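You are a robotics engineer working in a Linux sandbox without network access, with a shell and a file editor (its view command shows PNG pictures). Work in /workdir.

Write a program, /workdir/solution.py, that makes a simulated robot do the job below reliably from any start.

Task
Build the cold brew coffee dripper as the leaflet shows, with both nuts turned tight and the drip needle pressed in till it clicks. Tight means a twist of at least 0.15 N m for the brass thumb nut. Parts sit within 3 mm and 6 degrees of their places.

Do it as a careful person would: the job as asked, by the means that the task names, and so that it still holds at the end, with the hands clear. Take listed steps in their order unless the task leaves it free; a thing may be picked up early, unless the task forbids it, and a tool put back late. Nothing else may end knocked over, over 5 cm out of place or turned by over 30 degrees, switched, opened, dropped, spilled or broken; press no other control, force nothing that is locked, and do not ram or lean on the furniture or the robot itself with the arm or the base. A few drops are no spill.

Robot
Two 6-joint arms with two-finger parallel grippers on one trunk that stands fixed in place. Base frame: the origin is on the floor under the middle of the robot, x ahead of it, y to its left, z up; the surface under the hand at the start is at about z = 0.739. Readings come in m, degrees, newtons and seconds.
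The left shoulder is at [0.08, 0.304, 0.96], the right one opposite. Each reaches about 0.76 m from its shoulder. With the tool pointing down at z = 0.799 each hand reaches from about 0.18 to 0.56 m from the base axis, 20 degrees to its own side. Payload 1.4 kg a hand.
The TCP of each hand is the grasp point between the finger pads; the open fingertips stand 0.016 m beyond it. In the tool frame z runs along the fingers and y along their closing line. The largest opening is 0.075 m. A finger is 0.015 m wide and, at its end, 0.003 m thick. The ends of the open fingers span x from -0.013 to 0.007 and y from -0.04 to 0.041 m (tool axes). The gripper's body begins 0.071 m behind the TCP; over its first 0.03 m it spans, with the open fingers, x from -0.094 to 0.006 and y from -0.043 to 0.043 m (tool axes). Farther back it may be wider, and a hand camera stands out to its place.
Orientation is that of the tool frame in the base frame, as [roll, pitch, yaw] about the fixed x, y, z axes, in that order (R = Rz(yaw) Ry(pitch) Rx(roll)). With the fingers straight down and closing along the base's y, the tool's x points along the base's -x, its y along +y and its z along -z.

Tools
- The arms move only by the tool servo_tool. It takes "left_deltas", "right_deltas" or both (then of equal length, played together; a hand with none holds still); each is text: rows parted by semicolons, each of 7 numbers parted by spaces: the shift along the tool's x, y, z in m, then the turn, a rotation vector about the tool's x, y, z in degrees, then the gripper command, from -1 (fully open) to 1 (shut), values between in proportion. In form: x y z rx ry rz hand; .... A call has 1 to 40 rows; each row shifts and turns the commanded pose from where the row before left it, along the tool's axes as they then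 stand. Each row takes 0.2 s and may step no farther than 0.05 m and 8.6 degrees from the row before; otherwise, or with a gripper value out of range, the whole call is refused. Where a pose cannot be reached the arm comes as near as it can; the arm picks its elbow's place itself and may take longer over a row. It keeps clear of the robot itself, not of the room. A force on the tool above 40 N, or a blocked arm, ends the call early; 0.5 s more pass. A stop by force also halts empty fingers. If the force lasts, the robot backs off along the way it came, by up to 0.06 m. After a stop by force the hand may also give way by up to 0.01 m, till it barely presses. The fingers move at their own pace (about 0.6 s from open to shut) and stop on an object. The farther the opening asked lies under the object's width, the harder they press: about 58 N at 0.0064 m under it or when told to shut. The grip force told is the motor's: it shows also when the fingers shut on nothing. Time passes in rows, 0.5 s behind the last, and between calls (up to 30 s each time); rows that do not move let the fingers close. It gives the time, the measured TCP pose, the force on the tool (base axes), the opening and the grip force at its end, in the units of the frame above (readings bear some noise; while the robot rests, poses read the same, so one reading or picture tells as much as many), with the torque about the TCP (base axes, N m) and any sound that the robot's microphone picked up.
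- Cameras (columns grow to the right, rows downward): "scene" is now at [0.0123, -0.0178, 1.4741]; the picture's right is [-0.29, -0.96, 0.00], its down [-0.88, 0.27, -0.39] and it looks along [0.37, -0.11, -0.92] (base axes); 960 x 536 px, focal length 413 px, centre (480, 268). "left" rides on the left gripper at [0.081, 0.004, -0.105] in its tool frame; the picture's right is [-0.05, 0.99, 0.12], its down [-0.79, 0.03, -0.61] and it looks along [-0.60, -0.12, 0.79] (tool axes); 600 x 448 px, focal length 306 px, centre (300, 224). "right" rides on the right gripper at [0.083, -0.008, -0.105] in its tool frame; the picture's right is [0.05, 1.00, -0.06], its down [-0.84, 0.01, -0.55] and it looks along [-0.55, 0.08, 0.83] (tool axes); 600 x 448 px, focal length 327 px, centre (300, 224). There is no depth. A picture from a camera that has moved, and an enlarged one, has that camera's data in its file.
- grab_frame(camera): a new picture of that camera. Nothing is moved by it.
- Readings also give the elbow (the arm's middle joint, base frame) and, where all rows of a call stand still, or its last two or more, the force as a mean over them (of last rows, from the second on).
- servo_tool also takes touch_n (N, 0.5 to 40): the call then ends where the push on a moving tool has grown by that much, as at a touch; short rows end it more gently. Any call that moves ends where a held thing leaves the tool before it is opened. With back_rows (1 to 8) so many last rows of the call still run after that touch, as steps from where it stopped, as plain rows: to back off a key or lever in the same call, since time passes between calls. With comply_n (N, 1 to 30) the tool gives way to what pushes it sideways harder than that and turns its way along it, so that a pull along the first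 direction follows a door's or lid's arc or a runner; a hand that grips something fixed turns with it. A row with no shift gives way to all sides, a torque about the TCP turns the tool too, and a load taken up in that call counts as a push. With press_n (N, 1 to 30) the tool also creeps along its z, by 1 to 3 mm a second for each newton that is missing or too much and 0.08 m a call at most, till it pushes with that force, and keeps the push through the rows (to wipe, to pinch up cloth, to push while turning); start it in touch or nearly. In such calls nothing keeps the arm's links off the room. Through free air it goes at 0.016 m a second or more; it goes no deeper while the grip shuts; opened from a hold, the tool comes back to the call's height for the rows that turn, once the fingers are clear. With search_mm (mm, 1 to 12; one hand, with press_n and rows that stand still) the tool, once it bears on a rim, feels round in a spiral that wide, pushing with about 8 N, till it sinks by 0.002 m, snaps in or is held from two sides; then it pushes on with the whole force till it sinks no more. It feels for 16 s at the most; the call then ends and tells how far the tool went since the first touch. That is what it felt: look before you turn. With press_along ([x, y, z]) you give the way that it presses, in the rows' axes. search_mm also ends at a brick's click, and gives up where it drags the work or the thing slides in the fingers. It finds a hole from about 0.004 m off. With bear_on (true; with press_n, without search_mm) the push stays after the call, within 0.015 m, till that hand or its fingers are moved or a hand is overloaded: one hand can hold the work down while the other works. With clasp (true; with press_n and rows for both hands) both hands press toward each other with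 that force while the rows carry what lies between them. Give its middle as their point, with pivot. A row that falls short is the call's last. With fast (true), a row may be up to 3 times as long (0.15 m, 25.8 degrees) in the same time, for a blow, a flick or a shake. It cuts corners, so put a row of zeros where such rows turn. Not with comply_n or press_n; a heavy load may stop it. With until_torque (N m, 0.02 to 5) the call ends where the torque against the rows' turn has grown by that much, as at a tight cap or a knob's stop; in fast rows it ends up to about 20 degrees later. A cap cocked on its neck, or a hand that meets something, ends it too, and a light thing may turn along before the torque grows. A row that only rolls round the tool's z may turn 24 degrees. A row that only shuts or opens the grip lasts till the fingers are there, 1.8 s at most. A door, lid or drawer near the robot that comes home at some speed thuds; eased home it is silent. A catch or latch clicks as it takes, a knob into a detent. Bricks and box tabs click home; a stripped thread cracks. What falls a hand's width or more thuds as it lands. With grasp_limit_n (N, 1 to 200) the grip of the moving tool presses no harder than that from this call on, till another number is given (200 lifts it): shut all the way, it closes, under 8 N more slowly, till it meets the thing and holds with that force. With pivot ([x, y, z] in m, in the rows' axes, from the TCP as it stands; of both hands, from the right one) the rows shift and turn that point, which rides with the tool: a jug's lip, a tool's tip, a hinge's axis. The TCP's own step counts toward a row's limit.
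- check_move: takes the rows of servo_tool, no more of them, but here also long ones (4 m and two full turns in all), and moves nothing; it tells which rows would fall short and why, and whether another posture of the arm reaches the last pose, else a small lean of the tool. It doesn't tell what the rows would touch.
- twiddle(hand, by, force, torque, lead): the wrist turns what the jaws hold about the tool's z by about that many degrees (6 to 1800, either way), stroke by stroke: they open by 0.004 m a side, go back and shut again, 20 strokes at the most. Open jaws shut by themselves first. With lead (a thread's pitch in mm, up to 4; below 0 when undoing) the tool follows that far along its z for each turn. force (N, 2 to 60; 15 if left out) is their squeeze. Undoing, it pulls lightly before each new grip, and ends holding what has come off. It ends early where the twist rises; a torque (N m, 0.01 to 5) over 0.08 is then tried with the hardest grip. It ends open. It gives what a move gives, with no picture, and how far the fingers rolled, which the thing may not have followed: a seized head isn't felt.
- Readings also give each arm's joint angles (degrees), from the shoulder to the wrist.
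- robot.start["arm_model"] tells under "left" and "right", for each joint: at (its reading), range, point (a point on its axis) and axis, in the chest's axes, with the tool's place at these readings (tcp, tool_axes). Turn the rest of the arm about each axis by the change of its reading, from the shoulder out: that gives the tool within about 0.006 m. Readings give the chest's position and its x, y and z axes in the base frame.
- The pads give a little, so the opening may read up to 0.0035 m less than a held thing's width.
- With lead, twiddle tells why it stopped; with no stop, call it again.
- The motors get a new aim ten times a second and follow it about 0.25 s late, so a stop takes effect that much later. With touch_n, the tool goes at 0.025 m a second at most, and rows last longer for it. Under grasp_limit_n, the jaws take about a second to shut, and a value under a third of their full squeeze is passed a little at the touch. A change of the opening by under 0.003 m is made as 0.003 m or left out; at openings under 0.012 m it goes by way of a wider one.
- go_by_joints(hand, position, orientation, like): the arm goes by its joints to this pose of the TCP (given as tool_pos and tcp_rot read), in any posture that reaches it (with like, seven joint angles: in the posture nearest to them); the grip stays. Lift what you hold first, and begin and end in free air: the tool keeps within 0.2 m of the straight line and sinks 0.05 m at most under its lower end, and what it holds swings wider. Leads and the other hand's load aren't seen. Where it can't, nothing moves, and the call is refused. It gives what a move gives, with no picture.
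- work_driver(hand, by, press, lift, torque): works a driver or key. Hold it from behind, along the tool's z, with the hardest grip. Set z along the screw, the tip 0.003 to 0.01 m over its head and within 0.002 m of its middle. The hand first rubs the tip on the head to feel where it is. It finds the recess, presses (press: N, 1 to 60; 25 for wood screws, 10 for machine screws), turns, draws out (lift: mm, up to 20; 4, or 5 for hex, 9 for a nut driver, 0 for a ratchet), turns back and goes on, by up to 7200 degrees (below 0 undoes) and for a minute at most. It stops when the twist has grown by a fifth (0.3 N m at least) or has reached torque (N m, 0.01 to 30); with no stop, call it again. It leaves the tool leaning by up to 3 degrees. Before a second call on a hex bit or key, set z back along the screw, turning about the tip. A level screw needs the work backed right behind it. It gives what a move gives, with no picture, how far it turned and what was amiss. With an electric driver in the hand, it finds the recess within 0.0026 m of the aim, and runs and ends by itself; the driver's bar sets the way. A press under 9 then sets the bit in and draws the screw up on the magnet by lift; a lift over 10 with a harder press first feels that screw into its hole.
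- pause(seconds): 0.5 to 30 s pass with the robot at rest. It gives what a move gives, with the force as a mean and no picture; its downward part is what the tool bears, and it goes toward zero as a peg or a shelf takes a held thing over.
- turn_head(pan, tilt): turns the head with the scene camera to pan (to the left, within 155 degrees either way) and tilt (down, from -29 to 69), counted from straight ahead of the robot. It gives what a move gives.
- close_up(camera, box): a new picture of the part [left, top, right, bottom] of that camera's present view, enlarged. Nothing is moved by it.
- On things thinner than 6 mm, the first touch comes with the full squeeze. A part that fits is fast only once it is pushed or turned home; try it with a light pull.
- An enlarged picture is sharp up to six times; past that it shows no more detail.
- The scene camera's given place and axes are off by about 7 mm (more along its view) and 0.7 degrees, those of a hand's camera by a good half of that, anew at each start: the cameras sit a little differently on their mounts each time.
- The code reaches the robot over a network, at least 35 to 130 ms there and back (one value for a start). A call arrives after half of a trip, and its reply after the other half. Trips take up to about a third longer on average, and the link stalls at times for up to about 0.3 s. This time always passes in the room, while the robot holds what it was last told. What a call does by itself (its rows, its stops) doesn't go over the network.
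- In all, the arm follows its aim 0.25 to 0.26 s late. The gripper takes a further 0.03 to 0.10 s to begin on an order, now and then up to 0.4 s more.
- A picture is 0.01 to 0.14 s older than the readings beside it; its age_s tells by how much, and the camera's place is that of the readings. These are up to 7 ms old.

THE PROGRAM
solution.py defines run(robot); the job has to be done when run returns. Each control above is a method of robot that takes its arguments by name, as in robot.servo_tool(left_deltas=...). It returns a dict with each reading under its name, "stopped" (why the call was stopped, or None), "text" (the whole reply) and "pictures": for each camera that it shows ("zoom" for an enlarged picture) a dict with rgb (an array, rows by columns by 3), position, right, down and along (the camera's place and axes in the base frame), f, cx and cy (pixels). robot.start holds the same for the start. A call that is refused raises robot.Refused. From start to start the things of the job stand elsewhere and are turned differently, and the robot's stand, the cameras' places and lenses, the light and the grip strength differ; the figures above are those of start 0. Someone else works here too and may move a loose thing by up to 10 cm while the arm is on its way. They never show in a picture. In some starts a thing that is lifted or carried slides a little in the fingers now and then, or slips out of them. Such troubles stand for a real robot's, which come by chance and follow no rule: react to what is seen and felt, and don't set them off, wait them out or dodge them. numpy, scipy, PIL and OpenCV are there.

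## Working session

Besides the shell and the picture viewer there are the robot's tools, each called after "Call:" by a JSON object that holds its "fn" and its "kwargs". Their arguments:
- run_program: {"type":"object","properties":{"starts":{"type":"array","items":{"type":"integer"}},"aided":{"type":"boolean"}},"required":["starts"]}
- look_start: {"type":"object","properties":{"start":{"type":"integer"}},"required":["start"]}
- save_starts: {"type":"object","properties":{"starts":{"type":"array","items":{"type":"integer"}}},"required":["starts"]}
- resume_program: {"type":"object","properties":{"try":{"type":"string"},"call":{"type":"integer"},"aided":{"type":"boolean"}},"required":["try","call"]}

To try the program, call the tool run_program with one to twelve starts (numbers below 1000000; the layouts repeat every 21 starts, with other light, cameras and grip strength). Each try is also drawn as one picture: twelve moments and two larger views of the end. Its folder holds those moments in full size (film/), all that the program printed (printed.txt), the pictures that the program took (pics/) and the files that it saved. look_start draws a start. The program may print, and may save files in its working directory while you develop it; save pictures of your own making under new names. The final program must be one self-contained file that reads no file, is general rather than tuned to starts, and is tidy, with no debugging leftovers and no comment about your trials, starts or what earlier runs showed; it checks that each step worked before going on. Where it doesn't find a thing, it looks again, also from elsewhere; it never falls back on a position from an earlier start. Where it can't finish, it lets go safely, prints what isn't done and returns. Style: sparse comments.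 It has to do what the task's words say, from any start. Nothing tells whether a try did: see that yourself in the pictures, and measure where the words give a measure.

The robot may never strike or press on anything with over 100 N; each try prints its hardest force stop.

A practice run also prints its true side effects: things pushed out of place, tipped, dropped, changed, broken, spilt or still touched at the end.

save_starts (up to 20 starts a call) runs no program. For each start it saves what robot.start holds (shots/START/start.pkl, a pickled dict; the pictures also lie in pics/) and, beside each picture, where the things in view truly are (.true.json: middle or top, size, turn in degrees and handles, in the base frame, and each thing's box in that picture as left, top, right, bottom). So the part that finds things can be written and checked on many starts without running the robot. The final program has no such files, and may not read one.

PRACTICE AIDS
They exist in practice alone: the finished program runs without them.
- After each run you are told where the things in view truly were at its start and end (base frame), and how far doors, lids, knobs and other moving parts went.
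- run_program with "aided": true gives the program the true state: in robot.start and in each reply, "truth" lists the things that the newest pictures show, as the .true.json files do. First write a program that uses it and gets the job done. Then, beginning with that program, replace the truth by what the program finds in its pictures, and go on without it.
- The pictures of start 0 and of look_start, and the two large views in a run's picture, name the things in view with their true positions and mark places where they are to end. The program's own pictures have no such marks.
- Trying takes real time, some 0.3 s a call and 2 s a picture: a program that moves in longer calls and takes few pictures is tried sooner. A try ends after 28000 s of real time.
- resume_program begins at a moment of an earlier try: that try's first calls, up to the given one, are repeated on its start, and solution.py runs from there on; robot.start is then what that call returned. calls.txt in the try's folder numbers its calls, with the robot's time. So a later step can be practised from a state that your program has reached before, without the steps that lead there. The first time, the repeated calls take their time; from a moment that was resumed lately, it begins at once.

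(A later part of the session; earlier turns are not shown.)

```bash
cd /workdir && cat src/j_choose.py
```

```text
from i_sight import *


# ---------------------------------------------------------------- choosing what to move where

LIFT, PLAY = 0.016, 0.6 * MM
RATTLED = spread(0.6, 0.2, 0.25, 0.7)
SLENDER = ('long', 'needle')


def costs_of(grasps):
    return np.array([g.cost for g in grasps])


def outward(p):
    return bearing('left' if p[1] > 0 else 'right', p)


class Tower:
    """The posts and what they carry. Each storey can tip, shear and twist in the play of its posts."""

    STOREYS = (('long', 26, 145), ('short', 155, 225))

    def __init__(self, base):
        self.base, self.belief = base, base.world.belief

    @property
    def parts(self):
        parts = [t for t in self.base.world.things if t.parent is self.base and t.kind not in ('cup', 'beaker', 'funnel')]
        return sorted(parts, key=lambda t: -t.local[2, 3])

    @property
    def top_shelf(self):
        return next(t for t in self.parts if t.kind == 'shelf')

    @property
    def leans(self):
        return any(norm(self.belief.x[t.own[:2]]) > 6 * MM for t in self.parts if t.kind == 'shelf')

    def loosen(self, sigma):
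        for posts, foot, top in self.STOREYS:
            ways = np.zeros((3, len(self.belief.x)))
            for part in self.parts:
                x, _, z = part.local[:3, 3] / MM
                if part.kind == posts:
                    moves = [(0, foot - z, 0, 1, 0, 0), (z - foot, 0, 0, 0, 1, 0), (0, 0, 0, x / (foot - top), 0, 0.5)]
                elif z > top - 20:
                    moves = [(0, foot - z, 0, 1, 0, 0), (top - foot, 0, 0, 0, 0, 0), (0, x, 0, 0, 0, 1)]
                else:
                    continue
                ways[:, part.own] = moves * np.repeat((MM, 1), 3) @ np.kron(np.eye(2), part.local[:3, :3])
            self.belief.P += (ways.T * np.square(sigma)) @ ways

    def knit(self, part, mate, step):
        """Takes in that two parts stay together where the one fits the other."""
        joint = np.array([(step.x or mate.local[0, 3] / MM * (len(step.on) == 2)), 0, step.z + step.snug / 2]) * MM

        def miss(x):
            point = apply(self.base.place(x), joint)
            return np.subtract(*[apply(t.pose(x) @ inv(t.nominal(x)), point) if t.parent else point for t in (part, mate)])[:2] / PLAY

        min(part, mate, key=lambda t: t.shape.reach).loosen(RATTLED * max(0.2, norm(miss(self.belief.x)) - 1.5))
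        self.belief.impose(miss, np.r_[part.own, mate.own])

    def straighten(self):
        for part in self.parts:
            self.belief.fade(part.own, spread(0.5, 0.2, 0.2, 1))
        self.loosen(np.full(3, 0.4 * DEG))


class Planner(Observer):
    def __init__(self, robot):
        super().__init__(robot)
        self.base, self.built = self.world.one('base'), []
        self.tower = Tower(self.base)

    @property
    def step(self):
        return STEPS[len(self.built)]

    def mates_of(self, step):
        return [self.built[k] for k in step.on] or [self.base]

    @property
    def mates(self):
        return self.mates_of(self.step)

    @property
    def seat(self):
        """Where the part of this step belongs, going by the parts that take it."""
        step, mates = self.step, self.mates
        T = self.base.pose() @ frame(np.array([step.x, 0, step.z]) * MM * self.world.scale)
        if step.on:
            tops = [apply(t.place(), UP * t.shape.height) for t in mates]
            T[:2, 3] = np.mean(tops, 0)[:2]
            if len(mates) == 2:
                T[:3, :3] = rz(np.arctan2(*(tops[1] - tops[0])[1::-1]))
            elif step.kind == 'short':
                T[:3, :3] = rz(yaw_of(mates[0].pose()))
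        return T

    @property
    def headroom(self):
        return (self.step.entry * self.world.scale + 14) * MM

    def offset(self, thing):
        """How far the part is from the seat, in mm at nominal size."""
        return (thing.position - self.seat[:3, 3]) / MM / self.world.scale

    def grasps(self, thing, T, rise, home=False, without=(), **how):
        return [Grasps(Room(self.world, arm, [thing, *without], alone=True), thing, T, rise, home, **how) for arm in self.arms]

    def takings(self, thing, **how):
        rise = self.headroom if thing.parent else {'long': 0.024, 'needle': 0.026}.get(thing.kind, LIFT)
        return self.grasps(thing, thing.pose(), rise, **how)

    def free_spots(self, thing, radius, elbow_room):
        """Places on the table, the handiest first."""
        world = self.world
        grid = grid_over([(0.26, -0.56), (0.54, 0.56)], 0.035) + UP * world.table
        free = Room(world, self.arms[0], [thing], alone=True).gaps(with_radii(grid + UP * 0.012, 0.0), 0.2)
        free = np.minimum(free, world.inside_table(grid)) - radius
        appeal = np.minimum(free, elbow_room) - 0.15 * np.linalg.norm(grid[:, :2] - (0.38, 0), axis=1) - (free < 0.012)
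        while appeal.max() > -0.5:
            spot = grid[np.argmax(appeal)]
            appeal[np.linalg.norm(grid - spot, axis=1) < 0.08] = -1
            yield spot

    def stands(self, thing, elbow_room=0.06):
        """Poses in which a part stands firmly on the table."""
        stances = [] if thing.kind in SLENDER else turns(frame(), SYMMETRY.get(thing.kind, 0.1), 46 * DEG)
        return islice((shifted(T, p) for p in self.free_spots(thing, thing.shape.radius, elbow_room) for T in stances), 12)

    def beds(self, thing):
        """Poses in which a part can be laid on its side; one that is upside down is left to tip the last bit by itself."""
        short = thing.pose()[2, 2] < -0.8
        for stance in toppled(thing.kind, self.world.scale)[:1]:
            stance = raised(stance, 2 * MM * short) @ frame(R=ry(10 * DEG * short))
            for p in islice(self.free_spots(thing, thing.shape.reach, 0.06), 3):
                yield from (shifted(T, p) for T in turns(frame(R=rz(outward(p))) @ stance, 2 * np.pi, 61 * DEG))

    def on_edge(self, thing, T):
        """The part tipped away from the robot, but only so far that it rocks back to T when let go."""
        shape, a = thing.shape, outward(T[:3, 3])
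        foot = np.max(shape.corners[shape.corners[:, 2] < SLACK] @ T[:3, :3].T @ heading(a))
        edge, tip = T[:3, 3] + foot * heading(a), min(np.arctan(foot / shape.skin[:, 2].mean()) / 2, 24 * DEG)
        return swung(T, rot(tip * heading(a + np.pi / 2)), edge)

    def stops(self, thing):
        """The grasps at the seat and at places on the way, each with what it costs to go on from there."""
        leavings = self.grasps(thing, self.seat, self.headroom, True)
        through = costs_of(leavings)
        yield leavings, 0
        for T in (*self.stands(thing), *(self.beds(thing) if thing.fallen else ())):
            ways = [self.grasps(thing, T, LIFT)]
            onward = np.min(costs_of(ways[0]) + through) + 2
            if thing.fallen and T[2, 2] > 0.5:
                ways.append(self.grasps(thing, self.on_edge(thing, T), LIFT))
            for leavings in ways:
                through = np.minimum(through, costs_of(leavings) + onward)
                yield leavings, onward

    def plan(self, takings, stops):
        """The cheapest way to bring one of the things to one of the stops: the thing and its two grasps."""
        best, enough = (np.inf,), min(g.cost.min() for pair in takings.values() for g in pair)
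        for rank, (leavings, onward) in enumerate(stops if np.isfinite(enough) else ()):
            for thing in takings:
                for taking, leaving in zip(takings[thing], leavings):
                    whim = self.world.rng.uniform(0, 1.5 * max(0, self.setbacks - 1), len(taking.cost))
                    cost = taking.cost + leaving.cost + onward + whim
                    k = np.argmin(cost)
                    if cost[k] < best[0]:
                        best = (cost[k], thing, taking.best[k], leaving.best[k])
            enough += 1 if rank else 6 + min(12, *(g.cost.min() for g in leavings))
            if best[0] <= enough:
                break
        note('plan', list(takings)[0].kind, best[0], *([best[2].arm.name, (best[2].arm.posture(best[2].tool) / DEG).round(), 'lean', np.arccos(-best[2].tool[2, 2]) / DEG, np.arccos(-best[3].tool[2, 2]) / DEG, 'home' if best[3].home else best[3].part[:3, 2:].T.ravel()] if len(best) > 1 else []))  # DEV
        return best[1:]

    def plan_pinch(self, thing):
        """A plan to bring a hollow part nearer by its rim, which reaches farther than a grasp across it."""
        if thing.kind not in HOLLOW:
            return ()
        pinches, room = rim_pinches(thing.kind, self.world.scale), Room(self.world, self.arms[0], [thing], alone=True)
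        takings, holds = self.takings(thing, holds=pinches, width=RIM), np.array([squared(T) for T in pinches])
        for taking, (k, hold) in product(takings, enumerate(holds)):
            tipped = apply(taking.best[k].tool @ inv(hold), thing.shape.skin * self.world.scale)
            taking.cost[k] += 0 if room.gaps(with_radii(tipped, 3 * MM)).min() > 0 else np.inf
        return self.plan({thing: takings}, ((self.grasps(thing, T, LIFT, holds=holds, width=RIM), 0) for T in self.stands(thing)))

    def plan_shift(self, thing):
        """A plan to move a toppled part to a handier place, held wherever the fingers can get at it."""
        if not thing.fallen:
            return ()
        places = [(leavings[0].pose, onward) for leavings, onward in self.stops(thing) if 0 < onward < np.inf]
        for width, holds in odd_holds(thing.kind, self.world.scale):
            grasps = partial(self.grasps, thing, rise=LIFT, holds=holds, width=width)
            plan = self.plan({thing: grasps(thing.pose())}, ((grasps(T), onward) for T, onward in places))
            if plan:
                return plan
        return ()

    def plan_room(self, thing):
        """A plan to set aside a part that keeps the hands from this one or from its seat."""
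        def cost(without):
            rest = costs_of(self.grasps(thing, self.seat, self.headroom, True, without)).min() if walled_in else through
            return np.min(costs_of(self.takings(thing, without=without)) + rest)

        through = np.min([costs_of(leavings) + onward for leavings, onward in self.stops(thing)], 0)
        walled_in = np.isinf(through.min())
        spot = self.seat[:3, 3] if walled_in else thing.middle
        others = [t for t in self.world.loose() if t.kind not in (*FITTINGS, *SLENDER) and t is not thing]
        others = sorted(others, key=lambda t: norm((t.middle - spot)[:2]) - t.shape.height / 2)[:5]
        for count in (1, 2, 3):
            groups = {group: cost(group) for group in combinations(others, count)}
            for other in dict.fromkeys(t for group in sorted(groups, key=groups.get) if groups[group] < 50 for t in group):
                plan = self.plan({other: self.takings(other)}, ((self.grasps(other, T, LIFT), 0) for T in self.stands(other, 0.13)))
                if plan:
                    return plan
        return ()

    def plan_drag(self, thing, count=5000):
        """An arm, the pose in which its shut fingers bear on a low part, and the way along which they draw it."""
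        world, rng, skin = self.world, self.world.rng, apply(thing.place(), thing.shape.skin)
        found = [(np.inf,)]
        for arm in self.arms if thing.fallen or thing.shape.height < 1.4 * thing.shape.radius else ():
            room, out = Room(world, arm, [thing], alone=True), bearing(arm.name, thing.middle)
            axes = tool_axes(rng.normal(out, 0.3, count), rng.uniform(0, 1.2, count)) @ rz(rng.integers(-1, 2, count) * np.pi / 2)
            tools = frame(rng.choice(skin, count) + rng.normal(0, 5 * MM, (count, 3)), axes) @ frame(-TIPS)
            tools = tools[arm.leeway(arm.posture(raised(tools, 0.02))) > 2 * DEG]
            tools = tools[arm.leeway(arm.posture(tools)) > 2 * DEG]

            def depth(poses):
                return -room.only(thing, thing.pose()).gaps(moved_balls(poses, hand_balls(0))).min(-1, initial=1)

            tools = tools[np.maximum(depth(raised(tools, 4 * MM)), depth(raised(tools, 12 * MM))) < 0][:500]
            for way in 0.045 * rz(out + np.arange(12) * np.pi / 6)[..., 0]:
                free = [room.gaps(with_radii(skin + t * way, 0.0)).min() for t in (0, 0.3, 0.6, 1)]
                if min(free[1:]) < min(free[0] - MM, 0) or world.inside_table(thing.middle + way) < 0.08:
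                    continue
                bite = np.minimum([depth(shifted(tools, t * way)) for t in (0.1, 0.17)], 5 * MM).mean(0)
                q = arm.posture(np.array([shifted(tools[bite > 2.5 * MM], t * way) for t in (0, 0.5, 1)]))
                usable = np.all((arm.leeway(q) > 2 * DEG) & (room.clearance(q, 0) > 3 * MM), 0)
                remote = abs(norm((thing.middle + way - shoulder(arm.name))[:2]) - 0.36) - min(free[-1], 0.025)
                found += [(remote - 8 * b, arm, T, way) for b, T in zip(bite[bite > 2.5 * MM][usable], arm.tool(q[0, usable]))]
        note('drag', thing.kind, len(found))  # DEV
        return min(found, key=lambda row: row[0])[1:]

    def plan_righting(self):
        """A part and a grasp by which a free hand can bring the leaning tower upright."""
        parts = self.tower.parts
        for thing in [t for t in parts if t in self.built and t.kind not in ('filter', 'nut', 'needle')]:
            takings = self.grasps(thing, thing.pose(), 0)
            for arm, taking in zip(self.arms, takings):
                taking.cost += np.inf if arm.load else 0
            plan = self.plan({thing: takings}, [(self.grasps(thing, thing.nominal(), 0, without=parts), 0)])
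            if plan:
                return plan[:2]
        return ()

    def plan_leaving(self, arm, reluctance):
        """How the held part can be left as it now sits in the fingers: in its seat, or else on the table."""
        thing, room = arm.load, Room(self.world, arm, alone=True)
        as_held = partial(Grasps, room, thing, holds=np.array([inv(thing.pose()) @ arm.pose()]), width=arm.held_width)
        ways = [(6 + k / 2, as_held(T, LIFT)) for k, T in enumerate(self.stands(thing))]
        ways += [(14, as_held(self.on_edge(thing, T), LIFT)) for T in self.stands(thing)]
        ways += [(18, as_held(T, LIFT)) for T in self.beds(thing)]
        if thing.kind == self.step.kind and not self.base.lost:
            ways.append((reluctance + 20 * self.tower.leans, as_held(self.seat, self.headroom, True)))
        if not any(np.isfinite(grasps.cost[0]) for _, grasps in ways):
            raise Setback(f'there is no way to put the {thing.kind} down')
        grasps = min(ways, key=lambda way: way[0] + way[1].cost[0])[1]
        note('leaving', thing.kind, grasps.cost[0], grasps.best[0].home)  # DEV
        return grasps.best[0]
```

```bash
cd /workdir && cat src/e_world.py
```

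```text
from d_fit import *


# ---------------------------------------------------------------- what is believed about the robot and the things

def spread(aside, up, tilt, turn):
    """Standard deviations of a pose, from mm and degrees."""
    return np.array([aside * MM, aside * MM, up * MM, tilt * DEG, tilt * DEG, turn * DEG])


class Belief:
    """One Gaussian over everything that is known only roughly."""

    def __init__(self):
        self.x, self.P = np.zeros(0), np.zeros((0, 0))

    def add(self, sigma, mean=0.0):
        k = len(self.x) + np.arange(len(sigma))
        self.x, self.P = np.r_[self.x, np.zeros(len(k)) + mean], np.pad(self.P, (0, len(k)))
        self.loosen(k, sigma)
        return k

    def loosen(self, k, sigma):
        self.P[k, k] += np.square(sigma)

    def fade(self, k, sigma, keep=0.0):
        self.x[k] *= keep
        self.P[k] *= keep
        self.P[:, k] *= keep
        self.loosen(k, np.sqrt(1 - keep ** 2) * sigma)

    def factor(self, k):
        """L such that x + L z, with z of unit variance, has the right spread in the entries k."""
        k = k[np.diag(self.P)[k] > 1e-14]
        sigma = np.sqrt(np.diag(self.P)[k])
        gain, axes = np.linalg.eigh(self.P[np.ix_(k, k)] / np.outer(sigma, sigma))
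        live = gain > 1e-8
        return self.P[:, k] / sigma @ axes[:, live] / np.sqrt(gain[live])

    def update(self, L, z, covariance):
        self.x = self.x + L @ z
        P = self.P - L @ (np.eye(len(z)) - covariance) @ L.T
        self.P = (P + P.T) / 2

    def slopes(self, function, L):
        return (np.array([function(self.x + 0.01 * way) for way in L.T]) - function(self.x)) * 100

    def impose(self, misses, entries):
        """Takes in that misses(x), which depends on these entries, is zero with unit variance."""
        L = self.factor(entries)
        slopes = self.slopes(misses, L)
        covariance = np.linalg.inv(np.eye(len(slopes)) + slopes @ slopes.T)
        self.update(L, -covariance @ slopes @ misses(self.x), covariance)

    def tie(self, k, function, entries):
        """Has the so far independent entries k change as function(x), which depends on these other entries, does."""
        L = self.factor(entries)
        self.P -= L @ L.T
        L[k] = self.slopes(function, L).T
        self.P += L @ L.T


class Limb:
    """An arm's readings and how its true pose differs from them."""

    PLAY = np.array([0.1, 0.1, 0.1, 0.14, 0.12, 0.15]) * DEG
    BACKLASH = np.array([0.11, 0.05, 0.05, 0.05, 0.07, 0.06]) * DEG
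    berth = 8 * MM

    def __init__(self, belief, name, start):
        self.belief, self.name = belief, name
        self.footing = belief.add(np.array([40, 6, 8, 0.3, 0.6, 1]) * spread(1, 1, 1, 1), (0, 0, 0, 0, -1.2 * DEG, 0))
        self.offsets = belief.add(np.array([1, 0.8, 1, 4.2, 3, 3]) * DEG)
        self.sag = belief.add(np.array([0, 0.6, 1.3, 2.5, 2, 0]) * DEG, np.array([0, 1.2, -0.6, 7, 13, 0]) * DEG)
        self.play = belief.add(self.PLAY)
        self.entries = np.r_[self.footing, self.offsets, self.sag, self.play]
        self.q, self.slack = None, np.zeros(6)
        self.take_readings(start)
        belief.impose(lambda x: self.error_ahead(x).ravel() / (2 * MM), self.entries)
        self.mount = inv(self.read) @ Picture(start['pictures'][name]).told

    def take_readings(self, reply):
        self.told = [reply[self.name + key] for key in ('_tool_pos', '_tcp_rot', '_joint angles')]
        roll, pitch, yaw = np.radians(self.told[1])
        self.read = frame(self.told[0], rz(yaw) @ ry(pitch) @ rx(roll))
        self.gap, self.squeeze = (float(reply[self.name + key]) for key in ('_finger_gap', '_grip_force'))
        self.force, self.torque = (np.array(reply[self.name + key], float) for key in ('_contact_force', '_ft_torque'))
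        q = inverse(self.name, self.read)
        if self.q is not None:
            moved = np.abs(q - self.q).sum()
            self.belief.fade(self.play, self.PLAY, np.exp(-moved / 2 - min(0.2, 30 * moved)))
            self.slack = np.clip(self.slack - (q - self.q), -self.BACKLASH, self.BACKLASH)
        self.q, self.levers = q, self.levers_at(q)

    def levers_at(self, q):
        """For these readings, the lever of the hand's weight on each joint and how the joints make up for the footing."""
        T, points, axes = chain(self.name, q + self.belief.x[self.offsets])
        weight = (T @ (-0.044, 0, -0.11, 1))[..., None, :3]
        J = np.concatenate([np.cross(axes, shoulder(self.name) - points), axes], -1)
        return np.cross(weight - points, axes)[..., 2], np.linalg.solve(J @ np.swapaxes(J, -1, -2) + 1e-4 * np.eye(6), J)

    def error(self, levers, x=None):
        x = self.belief.x if x is None else x
        footing = levers[1] @ x[self.footing]
        footing /= np.maximum(1, np.linalg.norm(footing, axis=-1, keepdims=True) / 0.2)
        return x[self.offsets] + x[self.play] + x[self.sag] * levers[0] + footing + self.slack

    def error_ahead(self, x):
        """How far the TCP is misread straight ahead of the shoulder, where the readings are calibrated."""
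        T = frame([(ahead, shoulder(self.name)[1], z) for ahead in (0.3, 0.4) for z in (0.78, 0.96)], TOOL_DOWN)
        q = self.posture(T)
        return (self.tool(q + self.error(self.levers_at(q), x)) - T)[:, :3, 3]

    def angles(self, x=None):
        return self.q + self.error(self.levers, x)

    def pose(self, x=None):
        return self.tool(self.angles(x))

    def tool(self, q):
        return forward(self.name, q)

    def posture(self, T):
        return inverse(self.name, T)

    def angles_to_read(self, q, rounds=5):
        read = q - self.belief.x[self.offsets]
        for _ in range(rounds):
            read = q - self.error(self.levers_at(np.maximum(read, JOINT_LOW + 3 * DEG)))
        return read

    def leeway(self, q):
        return np.minimum(leeway(self.angles_to_read(q, 1)), leeway(q, 2 * DEG))

    def self_gap(self, q):
        """How much nearer the robot, which goes by its readings, lets the hand come to the trunk and the upper arm."""
        T, points, _ = chain(self.name, self.angles_to_read(q, 1))
        lift, elbow = points[..., 1, :], points[..., 2, :]
        limb = np.concatenate([np.linspace(lift - 0.06 * UP, lift, 3), np.linspace(lift, elbow, 12)])
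        balls = moved_balls(T, np.vstack([hand_balls(round(OPEN / MM)), self.camera_balls]))
        gaps, near = np.ones(balls.shape[:-1]), balls[..., 0] < 0.23
        gaps[near] = TRUNK.distance(balls[near][:, :3]) - balls[near][:, 3]
        return np.minimum(gaps.min(-1), np.linalg.norm(limb - balls[..., -1, :3], axis=-1).min(0) - 0.052) - self.berth

    def way(self, a, b):
        return norm((a - b) * (0.4, 0.35, 0.3, 0.15, 0.15, 0.1))

    def subdivide(self, path, step, turn):
        """Postures along a joint path, at most this far apart at the tool."""
        postures = [path[:1]]
        for a, b in zip(path, path[1:]):
            T = forward(self.name, np.linspace(a, b, 9))
            strides = np.max([gap_between(A, B) for A, B in zip(T, T[1:])], 0) / (step, turn)
            postures.append(np.linspace(a, b, 2 + int(8 * strides.max()))[1:])
        return np.vstack(postures)

    def balls(self, q=None, gap=None, load=np.zeros((0, 4))):
        T, points, axes = chain(self.name, self.angles() if q is None else q)
        gap = self.gap if gap is None else gap
        carried = np.vstack([hand_balls(round(gap / MM)), self.camera_balls, load])
        return np.concatenate([moved_balls(T, carried), link_balls(points, axes)], -2)

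    @cached_property
    def camera_balls(self):
        return camera_balls(self.mount)

    def blockers(self, own_camera):
        T = self.pose()
        shapes = [(FINGERS[side], T @ frame((0, side * self.gap / 2, 0))) for side in FINGERS] + [(CARRIAGE, T)]
        if not own_camera:
            shapes.append((Shape(Balls(self.balls()[len(hand_balls(0)) - 5:] + (0, 0, 0, 0.004))), np.eye(4)))
        return shapes


class Thing:
    """Lies on the table, rests on another thing or is held by an arm, unless it is lost."""

    def __init__(self, world, kind):
        self.world, self.kind, self.shape = world, kind, SHAPES[kind]
        self.own = world.belief.add(np.zeros(6))
        self.parent = self.local = self.last = self.fell_from = None
        self.pivot, self.astray, self.misses = np.eye(4), False, []

    def lose(self):
        if not self.lost:
            self.last, self.fell_from = self.pose(), self.middle if self.parent else self.fell_from
        self.parent, self.local, self.astray = None, None, True

    def remoteness(self, spots):
        """What speaks against its having rolled to these spots after a fall."""
        if self.fell_from is None:
            return 0
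        return np.clip(0.4 * np.linalg.norm((spots - self.fell_from)[..., :2], axis=-1) - 0.1, -0.03, 0.18)

    def misses_at(self, T):
        """How often a hand has gone for such a thing at this pose in vain."""
        ends = np.outer((0, self.shape.height + self.shape.radius), UP)
        return sum(np.abs(apply(T - miss, ends)).max() < 0.012 for twin in self.world.all(self.kind) for miss in twin.misses)

    @property
    def lost(self):
        return self.local is None or (isinstance(self.parent, Thing) and self.parent.lost)

    def put(self, parent, local, sigma, pivot=np.eye(4)):
        """On another thing, local is given at nominal size. The spread applies about the pivot."""
        self.parent, self.local, self.pivot = parent, local, pivot
        self.world.belief.fade(self.own, sigma)

    def lay(self, T, sigma):
        """Has it lie by itself at this pose; the spread applies in level axes."""
        self.put(None, raised(T, -self.world.table), sigma, frame(self.shape.middle * (T[2, 2] < 0.5), T[:3, :3].T))

    def loosen(self, sigma):
        self.world.belief.loosen(self.own, sigma)

    def nominal(self, x=None):
        x = self.world.belief.x if x is None else x
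        local = self.local
        if isinstance(self.parent, Thing):
            local = frame(local[:3, 3] * x[SCALE], local[:3, :3])
        return (self.parent.pose(x) if self.parent else frame((0, 0, x[TABLE]))) @ local

    def pose(self, x=None):
        x = self.world.belief.x if x is None else x
        return self.nominal(x) @ self.pivot @ twist(x[self.own]) @ inv(self.pivot)

    def place(self, x=None):
        """Like pose, with the size in it."""
        return self.pose(x) @ scaled(self.world.size_of(self.kind, x))

    def is_under(self, p):
        return self.shape.distance(apply(inv(self.pose()), [p]) * (1, 1, 0))[0] < 5 * MM

    @property
    def entries(self):
        return np.r_[self.own, self.parent.entries if self.parent else TABLE]

    @property
    def position(self):
        return self.pose()[:3, 3]

    @property
    def middle(self):
        return apply(self.place(), self.shape.middle)

    @property
    def corners(self):
        return apply(self.place(), self.shape.corners)

    @property
    def fallen(self):
        return tilt_of(self.pose()) > 50 * DEG

    @property
    def held(self):
        return isinstance(self.parent, Limb)


SCALE, TABLE = 0, 1
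KINDS = ['base', 'cup', 'beaker', 'funnel', 'long', 'long', 'shelf', 'shelf', 'amber', 'filter', 'dish', 'short',
         'short', 'nut', 'nut', 'flask', 'needle', 'lid', 'rack', 'rest', 'leaflet']
FITTINGS = ('rack', 'rest', 'leaflet')
JITTER = spread(0.15, 0.3, 0.01, 0.05)


class World:
    def __init__(self, start, limb=Limb):
        self.belief = Belief()
        self.belief.add([0.05], 1.0)
        self.belief.add([0.008], 0.741)
        self.mounts = {'scene': self.belief.add(spread(4.5, 10, 0.45, 0.45))}
        self.mounts.update({name: self.belief.add(spread(2.5, 5.6, 0.25, 0.25)) for name in SIDE})
        self.arms = {name: limb(self.belief, name, start) for name in SIDE}
        self.things = [Thing(self, kind) for kind in KINDS]
        self.rng = np.random.default_rng(0)
        self.table_edges, self.own_sizes = None, {'leaflet': 1.0, 'rest': 1.0}

    def inside_table(self, P):
        return -np.max(P[..., :2] @ self.table_edges[:, :2].T + self.table_edges[:, 2], -1)

    @property
    def scale(self):
        return self.belief.x[SCALE]

    @property
    def table(self):
        return self.belief.x[TABLE]

    def size_of(self, kind, x=None):
        return self.own_sizes.get(kind, (self.belief.x if x is None else x)[SCALE])

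    def all(self, *kinds):
        return [t for t in self.things if t.kind in kinds]

    def one(self, kind):
        return self.all(kind)[0]

    def known(self, but=()):
        return [t for t in self.things if not t.lost and t not in but]

    def loose(self):
        return [t for t in self.known() if t.parent is None]

    def camera(self, picture, x=None):
        x = self.belief.x if x is None else x
        T = picture.told @ twist(x[self.mounts[picture.camera]])
        arm = self.arms.get(picture.camera)
        return arm.pose(x) @ inv(arm.read) @ T if arm else T

    def bearing_on(self, picture):
        """The entries of the belief that bear on all that a picture shows."""
        arm = self.arms.get(picture.camera)
        return np.array([SCALE, TABLE, *self.mounts[picture.camera], *(arm.entries if arm else ())])

    def blockers(self, picture, but=(), x=None):
        """Whatever can hide something, each with the transform from the camera to it."""
        C, present = self.camera(picture, x), self.camera(picture)
        body = [(PLINTH, np.eye(4))] + [pair for arm in self.arms.values() for pair in arm.blockers(arm.name == picture.camera)]
        return [(t.shape, np.linalg.inv(t.place(x)) @ C) for t in self.known(but)] + [(s, inv(T) @ present) for s, T in body]

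    def fit(self, pictures, things):
        """Fits the things to the pictures; the belief stays as it is till the fit is accepted."""
        entries = [t.entries for t in things] + [self.bearing_on(p) for p in pictures]
        L = self.belief.factor(np.unique(np.concatenate(entries)))
        mean, count = self.belief.x.copy(), L.shape[1]

        def model(z):
            x = mean + L @ z[:count]
            places = np.array([t.place(x) for t in things]) @ scaled(1 + 0.003 * z[count])
            jitters = z[count + 1:].reshape(-1, 6) * JITTER
            return np.array([inv(self.camera(p, x) @ twist(j)) @ places for p, j in zip(pictures, jitters)])

        views = [(p, self.blockers(p, things)) for p in pictures]
        fit = Fit(views, [t.shape for t in things], model, count + 1 + 6 * len(pictures))
        fit.factor = L
        fit.search(self.rng)
        fit.views = [(p, self.blockers(p, things, self.outcome(fit))) for p in pictures]
        fit.retrace()
        return fit.refine()

    def outcome(self, fit):
        return self.belief.x + fit.factor @ fit.x[:fit.factor.shape[1]]

    def accept(self, fit):
        count = fit.factor.shape[1]
        self.belief.update(fit.factor, fit.x[:count], np.linalg.inv(fit.information)[:count, :count])

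    def fit_fingers(self, picture):
        """Finds how a hand's camera sits from the fingers in its picture."""
        arm, mount = self.arms[picture.camera], self.mounts[picture.camera]
        L, mean = self.belief.factor(mount), self.belief.x.copy()

        def model(z):
            seat = inv(arm.read) @ picture.told @ twist((mean + L @ z[:6])[mount])
            return np.array([[inv(seat @ twist(z[6:] * spread(0.3, 0.3, 0.1, 0.1)))]])

        fits = [Fit([(picture, [])], [finger_outline(arm.name, arm.gap)], model, 12).search(self.rng).refine((3, 2, 1.5, 1))
                for _ in range(2)]
        fit = max(fits, key=Fit.support)
        fit.factor = L
        if fit.support()[0] > 0.6:
            self.accept(fit)
            arm.mount = inv(arm.read) @ picture.told @ twist(self.belief.x[mount])
            return True
        return False
```

```bash
cd /workdir && cat src/g_plan.py && cat src/dev.py && grep -n "nut\|short" src/c_shapes.py
```

```text
from f_find import *


# ---------------------------------------------------------------- planning

# Width of each part where it is held, and the heights over its foot that suit the fingertips, in mm.
GRIPS = {'cup': (60, (15, 23)), 'beaker': (52, (55, 72)), 'funnel': (56, (10, 15)), 'long': (22, (100, 120)),
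         'shelf': (13.5, (2.5,)), 'amber': (54, (36, 52)), 'filter': (12, (39, 43)), 'dish': (56, (9, 12)),
         'short': (22, (42, 58)), 'nut': (24.4, (4, 6)), 'flask': (60, (42, 62)), 'needle': (12.6, (82,)),
         'lid': (60, (9, 11))}
SHELF_WALL, RIM = 29.25, 3.5 * MM
HOLLOW = ('cup', 'beaker', 'funnel', 'amber', 'dish', 'flask')
# The leaflet's steps, in mm: the part, its place along the base, the height of its foot over the base's foot, how far
# over that it first passes another part, where the snug fit begins, and the earlier steps whose parts take it.
Step = namedtuple('Step', 'kind x z entry snug on')
STEPS = [Step(*row) for row in (
    ('cup', 0, 12, 14, 14, ()), ('beaker', 0, 16, 28, 28, (0,)), ('funnel', 0, 93, 8, 8, (1,)),
    ('long', -SPAN, 13, 13, 13, ()), ('long', SPAN, 13, 13, 13, ()), ('shelf', 0, 145, 23, 23, (3, 4)),
    ('amber', 0, 127, 28, 28, (5,)), ('filter', 0, 131, 59, 30, (6,)), ('dish', 0, 184, 6, 6, (6,)),
    ('short', -SPAN, 155, 13, 13, (3,)), ('short', SPAN, 155, 13, 13, (4,)), ('shelf', 0, 225, 20, 20, (9, 10)),
    ('nut', -SPAN, 241, 5, 5, (9,)), ('nut', SPAN, 241, 5, 5, (10,)), ('flask', 0, 213, 22, 22, (11,)),
    ('needle', 0, 217, 73, 12, (14,)), ('lid', 0, 284, 31, 31, (14,)))]
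NUT_TRAVEL, PITCH = 6, 1
TIGHT, HARDEST_PUSH, STRETCHED = 0.27, 30, 48 * DEG


def grip_across(lean):
    """The tool's pose when it has an upright body between its fingertips at the origin."""
    deeper = np.sign(lean) * np.interp(abs(lean) / DEG, (30, 55, 70, 80), (0, 4.5, 4.5, 3)) * MM
    return frame((deeper, 0, 0), tool_axes(0, lean)) @ frame((np.interp(lean % np.pi, (0, 40 * DEG), (2.5 * MM, -2 * MM)), 0, -0.016))


def styles(kind, size):
    """Ways to hold a part, as tool poses in its frame, and what each costs."""
    found = []
    for lean in np.array([0, 8, 16, 24, 31, 37, 43, 48, 52, 55, 58, 61, 65, 70, 80, 90, 105, -75, -90]) * DEG:
        tips = grip_across(lean)
        for k, height in enumerate(GRIPS[kind][1]):
            cost = ((lean - 10 * DEG) / (45 * DEG)) ** 2 + 0.3 * k
            if kind == 'shelf':
                found += [(frame(R=rz(a * DEG)) @ shifted(tips, np.array([0, side * SHELF_WALL, height]) * MM * size),
                           cost + abs(a) / 40) for side in (-1, 1) for a in (-14, 0, 14) if 0 <= lean < 60 * DEG]
            else:
                found.append((raised(tips, height * MM * size), cost))
    return [np.array(column) for column in zip(*found)]


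def odd_holds(kind, size):
    """For each stretch of a toppled part, its width and the holds there that do for shifting it."""
    profile = SHAPES[kind].pieces[0].outer.profile * size
    leans = [(lean - back) * DEG for lean in (32, 40, 50, 62, 75, 90, 105, 120, 145) for back in (0, 180)]
    for (radius, low), (_, high) in zip(profile, profile[1:]):
        if high - low > 2.5 * MM:
            heights = np.linspace(low, high, 3 + 2 * int((high - low) / 0.02))[1::2]
            yield 2 * radius, np.array([raised(grip_across(lean), height) for lean in leans for height in heights])


def rim_pinches(kind, size):
    """Tool poses in a hollow part's frame that have its rim between the fingers, most of them aslant."""
    shape = SHAPES[kind]
    return np.array([frame((0, side * (shape.radius * size - 1.5 * MM), shape.height * size - 8 * MM),
                           rx(-side * slant * DEG) @ tool_axes(0, lean * DEG)) @ frame(-PADS)
                     for side, lean, slant in product((-1, 1), (-20, 0, 20, 40), (0, 14, 24, 32, 38, 44, 50, 56))])


def squared(hold):
    """The hold that comes of a slanted pinch once the part has tipped flat against the pads."""
    middle, closing = apply(hold, PADS), hold[:3, 1]
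    return swung(hold, rot(unit(np.cross(UP, closing)) * np.arcsin(closing[2])), middle)


class Room:
    """What an arm can run into."""

    def __init__(self, world, arm, but=(), alone=False):
        self.world, self.arm = world, arm
        self.items = [(t.shape, t.pose(), world.size_of(t.kind)) for t in world.known(but) if not t.held]
        self.items.append((TRUNK, np.eye(4), 1.0))
        for other in () if alone else set(world.arms.values()) - {arm}:
            balls = other.balls()[FINGER_BALLS - 12:] + (0, 0, 0, 0.02)
            self.items.append((Shape(Balls(np.vstack([balls, (*other.pose()[:3, 3], 0.06)]))), np.eye(4), 1.0))

    def only(self, thing, T):
        room = copy(self)
        room.items = [(thing.shape, T, self.world.size_of(thing.kind))]
        return room

    def gaps(self, balls, far=0.04):
        """Distance from each ball to the nearest thing."""
        flat = balls.reshape(-1, 4)
        P, r = flat[:, :3], flat[:, 3]
        nearest = np.full(len(P), far)
        low, high = P.min(0, initial=9) - 0.05 - far, P.max(0, initial=-9) + 0.05 + far
        for shape, T, size in self.items:
            middle, half = apply(T, shape.middle * size), np.abs(T[:3, :3]) @ (shape.high - shape.middle) * size
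            if np.all(middle + half > low) and np.all(middle - half < high):
                k = np.flatnonzero(P[:, 2] - r - nearest < middle[2] + half[2])
                k = k[np.max(np.abs(P[k] - middle) - half, 1) < r[k] + nearest[k]]
                if len(k):
                    nearest[k] = np.minimum(nearest[k], shape.distance(apply(inv(T), P[k]) / size) * size - r[k])
        return nearest.reshape(balls.shape[:-1])

    def clearance(self, q, gap, load=np.zeros((0, 4))):
        """The least room round the arm in each posture; the fingers may come nearer the table than the rest."""
        balls = self.arm.balls(q, gap, load)
        over_table = balls[..., 2] - balls[..., 3] - self.world.table
        over_table[..., :FINGER_BALLS] *= 6
        room = np.minimum(self.gaps(balls), over_table)
        room[..., FINGER_BALLS:] -= 3 * MM
        room[..., -LINK_BALLS:] -= 5 * MM
        return np.minimum(room.min(-1), 3 * self.arm.self_gap(q))

    def passable(self, path, gap, load, margin, ends):
        """Whether the joint path keeps the margin, which shrinks toward ends that lie closer to things."""
        q = self.arm.subdivide(path, 0.012, 4 * DEG)
        at = self.arm.tool(q)[:, :3, 3]
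        for end, clearance in ends:
            way = np.linalg.norm(at - self.arm.tool(end)[:3, 3], axis=1) + 0.05 * np.abs(q - end).max(1)
            margin = np.minimum(margin, clearance - 1.5 * MM + 0.15 * way)
        return bool(np.all(self.clearance(q, gap, load) > margin))

    def route(self, start, goal, gap, load):
        """Postures that lead from start to goal, or None."""
        arm, rng = self.arm, self.world.rng
        ends = [(q, float(self.clearance(q, gap, load))) for q in (start, goal)]
        for margin, count in ((0.025, 60), (0.015, 150), (0.007, 300)):
            def free(*path):
                return self.passable(path, gap, load, margin, ends)

            if free(start, goal):
                return [start, goal]
            share = np.clip(rng.uniform(-0.4, 1.4, (6 * count, 1)), 0, 1)
            T = arm.tool(start + share * (goal - start))
            out = unit((T[:, :3, 3] - shoulder(arm.name)) * (1, 1, 0))
            bold = rng.uniform(0.1, 1, (len(T), 1))
            shift = UP * rng.uniform(0, 0.25, (len(T), 1)) - out * rng.uniform(0, 0.15, (len(T), 1)) + rng.normal(0, 0.04, (len(T), 3))
            via = arm.posture(shifted(T, bold * shift))
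            via[:, 3] = np.minimum(via[:, 3], JOINT_HIGH[3] - 9 * DEG)
            via = via[arm.leeway(via) > 2 * DEG]
            via = via[self.clearance(via, gap, load) > margin][:count]
            via = sorted(via, key=lambda q: arm.way(start, q) + arm.way(q, goal))
            firsts, lasts = [], []
            for q in via:
                first, last = free(start, q), free(q, goal)
                if first and last:
                    return [start, q, goal]
                firsts, lasts = firsts + [q] * first, lasts + [q] * last
                for a, b in [(q, b) for b in lasts[-4:] if first] + [(a, q) for a in firsts[-4:] if last]:
                    if free(a, b):
                        return [start, a, b, goal]
        return None


# The tool's pose at the part, the part's pose, the open hand's pose clear of it, the width that is held, the opening,
# the lift that frees the part, and whether this is where the part belongs.
Grasp = namedtuple('Grasp', 'arm tool part clear width opening rise home')


class Grasps:
    """For each way to hold a thing, the best side from which an arm takes or leaves it at one pose."""

    def __init__(self, room, thing, T, rise, home=False, holds=None, width=None):
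        arm, size, kind = room.arm, room.world.size_of(thing.kind), thing.kind
        holds, cost = styles(kind, size) if holds is None else (holds, np.zeros(len(holds)))
        width = width or GRIPS[kind][0] * MM * size
        opening = min(OPEN, width + (0.008 if home else 0.016) + 0.014 * np.abs(holds[:, 2, 1]).max())
        if kind in SYMMETRY:
            sides = np.arange(0, 6.2, SYMMETRY[kind])
        elif 25 * DEG < tilt_of(T) < 155 * DEG:
            sides = np.arctan2(T[2, 1], T[2, 0]) + np.arange(0, 6.2, 15 * DEG)
        else:
            sides = bearing(arm.name, T[:3, 3]) - yaw_of(T) + np.arange(0, 6.2, 15 * DEG)
        parts = T @ frame(R=rz(sides))
        tools = parts @ holds[:, None]
        total = cost[:, None] + 12 * tools[..., 2, 1] ** 2
        total[np.abs(tools[..., 2, 1] - holds[:, None, 2, 1]) > 0.55] = np.inf
        itself = room.only(thing, T)

        def toll(poses, gap, live, loaded=False):
            """What it costs to be there, for the worst of the poses."""
            tolls = np.where(live, 0.0, np.inf)
            for pose in poses:
                q = arm.posture(pose)
                leeway = arm.leeway(q)
                tolls[leeway < 2 * DEG] = np.inf
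                k = np.isfinite(tolls)
                clear = room.clearance(q[k], gap)
                if not loaded:
                    clear = np.minimum(clear, 6 * itself.gaps(arm.balls(q[k], gap), 0.006).min(-1, initial=1))
                tight = np.where(clear > 1 * MM, 4 * np.exp(-np.abs(clear) / 0.005), np.inf) + 3 * np.exp(-leeway[k] / (5 * DEG))
                tolls[k] = np.maximum(tolls[k], tight + (q[k, 4] / 1.1) ** 2 + (q[k, 5] / 2.5) ** 2)
            return tolls

        total += toll([tools], opening, np.isfinite(total))
        if kind == 'needle' and home:
            q = arm.posture(tools)
            lead = HARDEST_PUSH * arm.wind_up(q, T[:3, 3])
            total += np.abs(lead).max(-1) / (10 * DEG) + np.maximum(0, 1 - arm.leeway(q + lead) / (2 * DEG))
        total += 0.5 * toll([raised(tools, rise), raised(tools, rise / 2)], width, np.isfinite(total), True)
        tips = tools[..., :3, 3] + 0.016 * tools[..., :3, 2]
        over = (apply(T, thing.shape.corners * size)[:, 2].max() - tips[..., 2:]) + max(0.022, 0.6 * rise * (kind == 'filter'))
        back = -tools[..., :3, 2]
        beside = (thing.shape.radius * size + 0.03) / (np.linalg.norm(back[..., :2], axis=-1, keepdims=True) + 1e-6)
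        ways = np.array([back * np.minimum(over / np.maximum(back[..., 2:], 0.1), beside), UP * over])
        tolls = np.array([toll([shifted(tools, way * t) for t in (1, 0.6, 0.3)], opening, np.isfinite(total)) for way in ways])
        total += 0.5 * tolls.min(0)
        self.pose, self.cost = T, total.min(1)
        clear = shifted(tools, np.where((tolls[0] <= tolls[1])[..., None], *ways))
        self.best = [Grasp(arm, tools[k, s], parts[s], clear[k, s], width, opening, rise, home)
                     for k, s in enumerate(total.argmin(1))]
import sys, time, os, pickle, re, numpy as np, cv2
np.set_printoptions(precision=2,suppress=True,linewidth=220)
TIME={};LIMIT=3000;BEAT=time.time();OUT=None;REC=None;N=0;STOP=99;T0=time.time()
def note(*a):
    global OUT
    if OUT is None: OUT=open('say.txt','w')
    print('%d/%.0f/%.0f'%(REC.n,REC.t,time.time()-T0) if REC else '',*[('%.3g'%x if isinstance(x,float) else re.sub(r'\[ +','[',re.sub(' +',' ',str(x))) if isinstance(x,np.ndarray) else x) for x in a],file=OUT,flush=True)
class Done(BaseException): pass
def watchdog():
    import faulthandler
    while time.time()-BEAT<240 and time.time()-T0<LIMIT: time.sleep(2)
    faulthandler.dump_traceback(open('hang.txt','w'));os._exit(3)
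class Rec:
    def __init__(s, robot):
        global REC
        s._r=robot; s.start=robot.start; s.Refused=robot.Refused; s.n=0; s.t=robot.start.get('time_s',0); s.f=open('log.pkl','wb'); s.last=robot.start;REC=s;s.truth={}
        s._put('start',{},robot.start)
        import threading;threading.Thread(target=watchdog,daemon=True).start()
    def _put(s,name,kw,r):
        global BEAT;BEAT=time.time()
        d={k:v for k,v in r.items() if k!='pictures'};d['real']=time.time()-T0;d['took']=dict(TIME)
        d['pictures']={c:{k:v for k,v in p.items() if k!='rgb'} for c,p in r['pictures'].items()}
        pickle.dump((s.n,name,kw,d),s.f); s.f.flush()
        if r.get('truth'): s.truth=r['truth']
    def __getattr__(s,name):
        def call(**kw):
            t0=time.time();r=getattr(s._r,name)(**kw);TIME[name]=TIME.get(name,0)+time.time()-t0;s.n+=1; s._put(name,kw,r);s.t=r.get('time_s',s.t)
            if 'left_tool_pos' in r: s.last=r
            if r.get('stopped'): note('STOP',r['stopped'][:110])
            for l in r['text'].splitlines():
                if re.search('sound|heard|click|thud|crack',l): note('SOUND',l[:150])
            return r
        return call
def sighted(job,pictures,things,tried,fit):
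    global N
    w=job.world;x=w.outcome(fit);t=things[0];N+=1
    arm=w.arms.get(pictures[0].camera)
    from a_geom import inv,apply
    rel=lambda x: t.pose(x)[:3,3]-(arm.pose(x)[:3,3] if arm else 0)
    note('    sight#%d'%N,','.join(t.kind for t in things),' '.join('%.2f'%r[0] for r in tried),' '.join('%.2f/%d'%fit.support(view=v) for v in range(len(pictures))),'z2 %.0f'%(fit.x@fit.x),'d',(rel(x)-rel(w.belief.x))*1000)
    ims=[]
    for v,p in enumerate(pictures):
        im=p.rgb.copy()
        for tr in fit.traces:
            if tr.view==v:
                for u,s in zip(tr.uv,tr.support): cv2.circle(im,tuple((u*8).round().astype(int).tolist()),6,(0,255,0) if s>.4 else (255,0,0),-1,cv2.LINE_AA,3)
        ims.append(cv2.resize(im,None,fx=448/im.shape[0],fy=448/im.shape[0],interpolation=cv2.INTER_AREA))
    os.makedirs('ov',exist_ok=True);cv2.imwrite('ov_%03d.jpg'%N,np.hstack(ims)[...,::-1])
def checkpoint(job):
    r=job.robot;job.robot=None
    for v in job.views.values():
        for k in ('tones','hues','pyramid'): v.__dict__.pop(k,None)
    import gzip
    keep={k:v.rgb for k,v in job.views.items()};raw=job.raw;job.raw=None
    for v in job.views.values(): v.rgb=None
    pickle.dump(job,gzip.open('state_%d.pkl'%REC.n,'wb',1));job.robot=r;job.raw=raw
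    for k,v in job.views.items(): v.rgb=keep[k]
    note('== checkpoint',len(job.built),'s %.4f table %.4f real %.0f'%(job.world.scale,job.world.table,time.time()-T0),'cpu %.0f'%time.process_time(),{k:round(v) for k,v in TIME.items()})
    truth(job)
    if len(job.built)>=STOP: raise Done
def truth(job):
    T=REC.truth if REC else [];b=[t for t in T if 'base' in t['name']]
    if b:
        b=b[0];s=b['size'][0]/.2;a=np.radians(b['yaw']);R=np.array([[np.cos(a),np.sin(a)],[-np.sin(a),np.cos(a)]])
        note('   truth s %.3f'%s,b['centre'],b['yaw'],*['%s %s %s t%.0f%s;'%(t['name'].split()[-1],(d*1000/s).round(),((np.array(t['foot_top_z'])-b['foot_top_z'][0])*1000/s).round(1),t.get('tilt',0),' y%.0f'%((t['yaw']-b['yaw']+45)%90-45) if 'post' in t['name'] or 'shelf' in t['name'] else '') for t in T[::-1] if t is not b and np.all(np.abs(d:=R@(np.array(t['centre'])-b['centre'])[:2])<(.1,.06))])
def restore(f,robot=None):
    import gzip
    job=pickle.load(gzip.open(f,'rb'));job.robot=robot
    from c_shapes import SHAPES
    for t in job.world.things: t.shape=SHAPES[t.kind];t.__dict__.setdefault('fell_from',None);t.__dict__.setdefault('misses',[])
    for a in job.world.arms.values(): a.levers=a.levers_at(a.q)
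    import j_choose;job.tower=j_choose.Tower(job.base)
    if REC: REC.n=int(f.split('_')[-1][:-4])
    return job
def final(job):
    note('== final',len(job.built),'real %.0f'%(time.time()-T0),'cpu %.0f'%time.process_time(),{k:round(v) for k,v in TIME.items()})
    if REC and not job.base.lost:
        import numpy as np
        p=job.close_up('scene',np.vstack([t.corners for t in [job.base]+job.built]));cv2.imwrite('final.jpg',p.rgb[...,::-1]);truth(job)

def setback(job):
    if REC and job.setbacks>=7: final(job);raise Done
272:    'short': Shape(Piece(square((11, 0), (11, 70), (6, 70), (6, 77), (5, 78)), square((6.4, 0), (6.4, 14))),
274:    'nut': Shape(Domed(12.5, 11, 16, turned((3.2, 0), (3.2, 11)))),
```

```bash
cd /workdir && ls runs | tail -50 && ls runs/056_start540 && cat tools/sb.sh tools/l.sh && cat exp/main.py
```

```text
052_start484
052_start487
052_start488
052_start489
052_start490
052_start491
052_start493
052_start494
052_start496
052_start497
052_start499
052_start502
053_start504
053_start506
053_start507
053_start509
053_start511
053_start513
053_start516
053_start519
053_start520
053_start521
053_start522
053_start524
055_start488
055_start507
055_start525
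055_start526
055_start527
055_start529
055_start531
055_start532
055_start533
055_start534
055_start535
055_start536
056_start528
056_start530
056_start537
056_start538
056_start539
056_start540
056_start541
056_start542
056_start543
056_start544
056_start545
056_start546
057_start543
058_start543
calls.txt
film
film.png
pics
printed.txt
solution.py
#!/bin/sh
# sb.sh NNN: the setbacks of each try
for d in runs/$1_*; do echo "== ${d#runs/} $(grep '== final' $d/say.txt | cut -c1-30)"; grep SETBACK $d/say.txt | grep -v "Stopped('dropped" | sed "s/SETBACK//;s/Setback//;s/(.the//;s/\/[0-9]*\/[0-9]* //;s/forced drop/DROP/;s/ \[.*//;s/is no longer where it was/gone/;s/has shifted in the fingers/shifted/;s/Astray//;s/[\"')(]//g" | cut -c1-44 | tr -s ' ' | tr '\n' '|'; echo; done
#!/bin/sh
# l.sh run a b: the log between two calls
awk -F/ -v a=$2 -v b=$3 '$1>=a && $1<=b' runs/$1/say.txt | grep -v -e review -e truth -e sway -e checkpoint| cut -c1-${4:-180}
import sys; sys.path.insert(0,'/workdir/src')
import k_build, dev, traceback
dev.LIMIT=5400
def run(robot):
    try: k_build.run(robot)
    except dev.Done: pass
    except Exception: dev.note(traceback.format_exc());print(traceback.format_exc()[-600:])
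```

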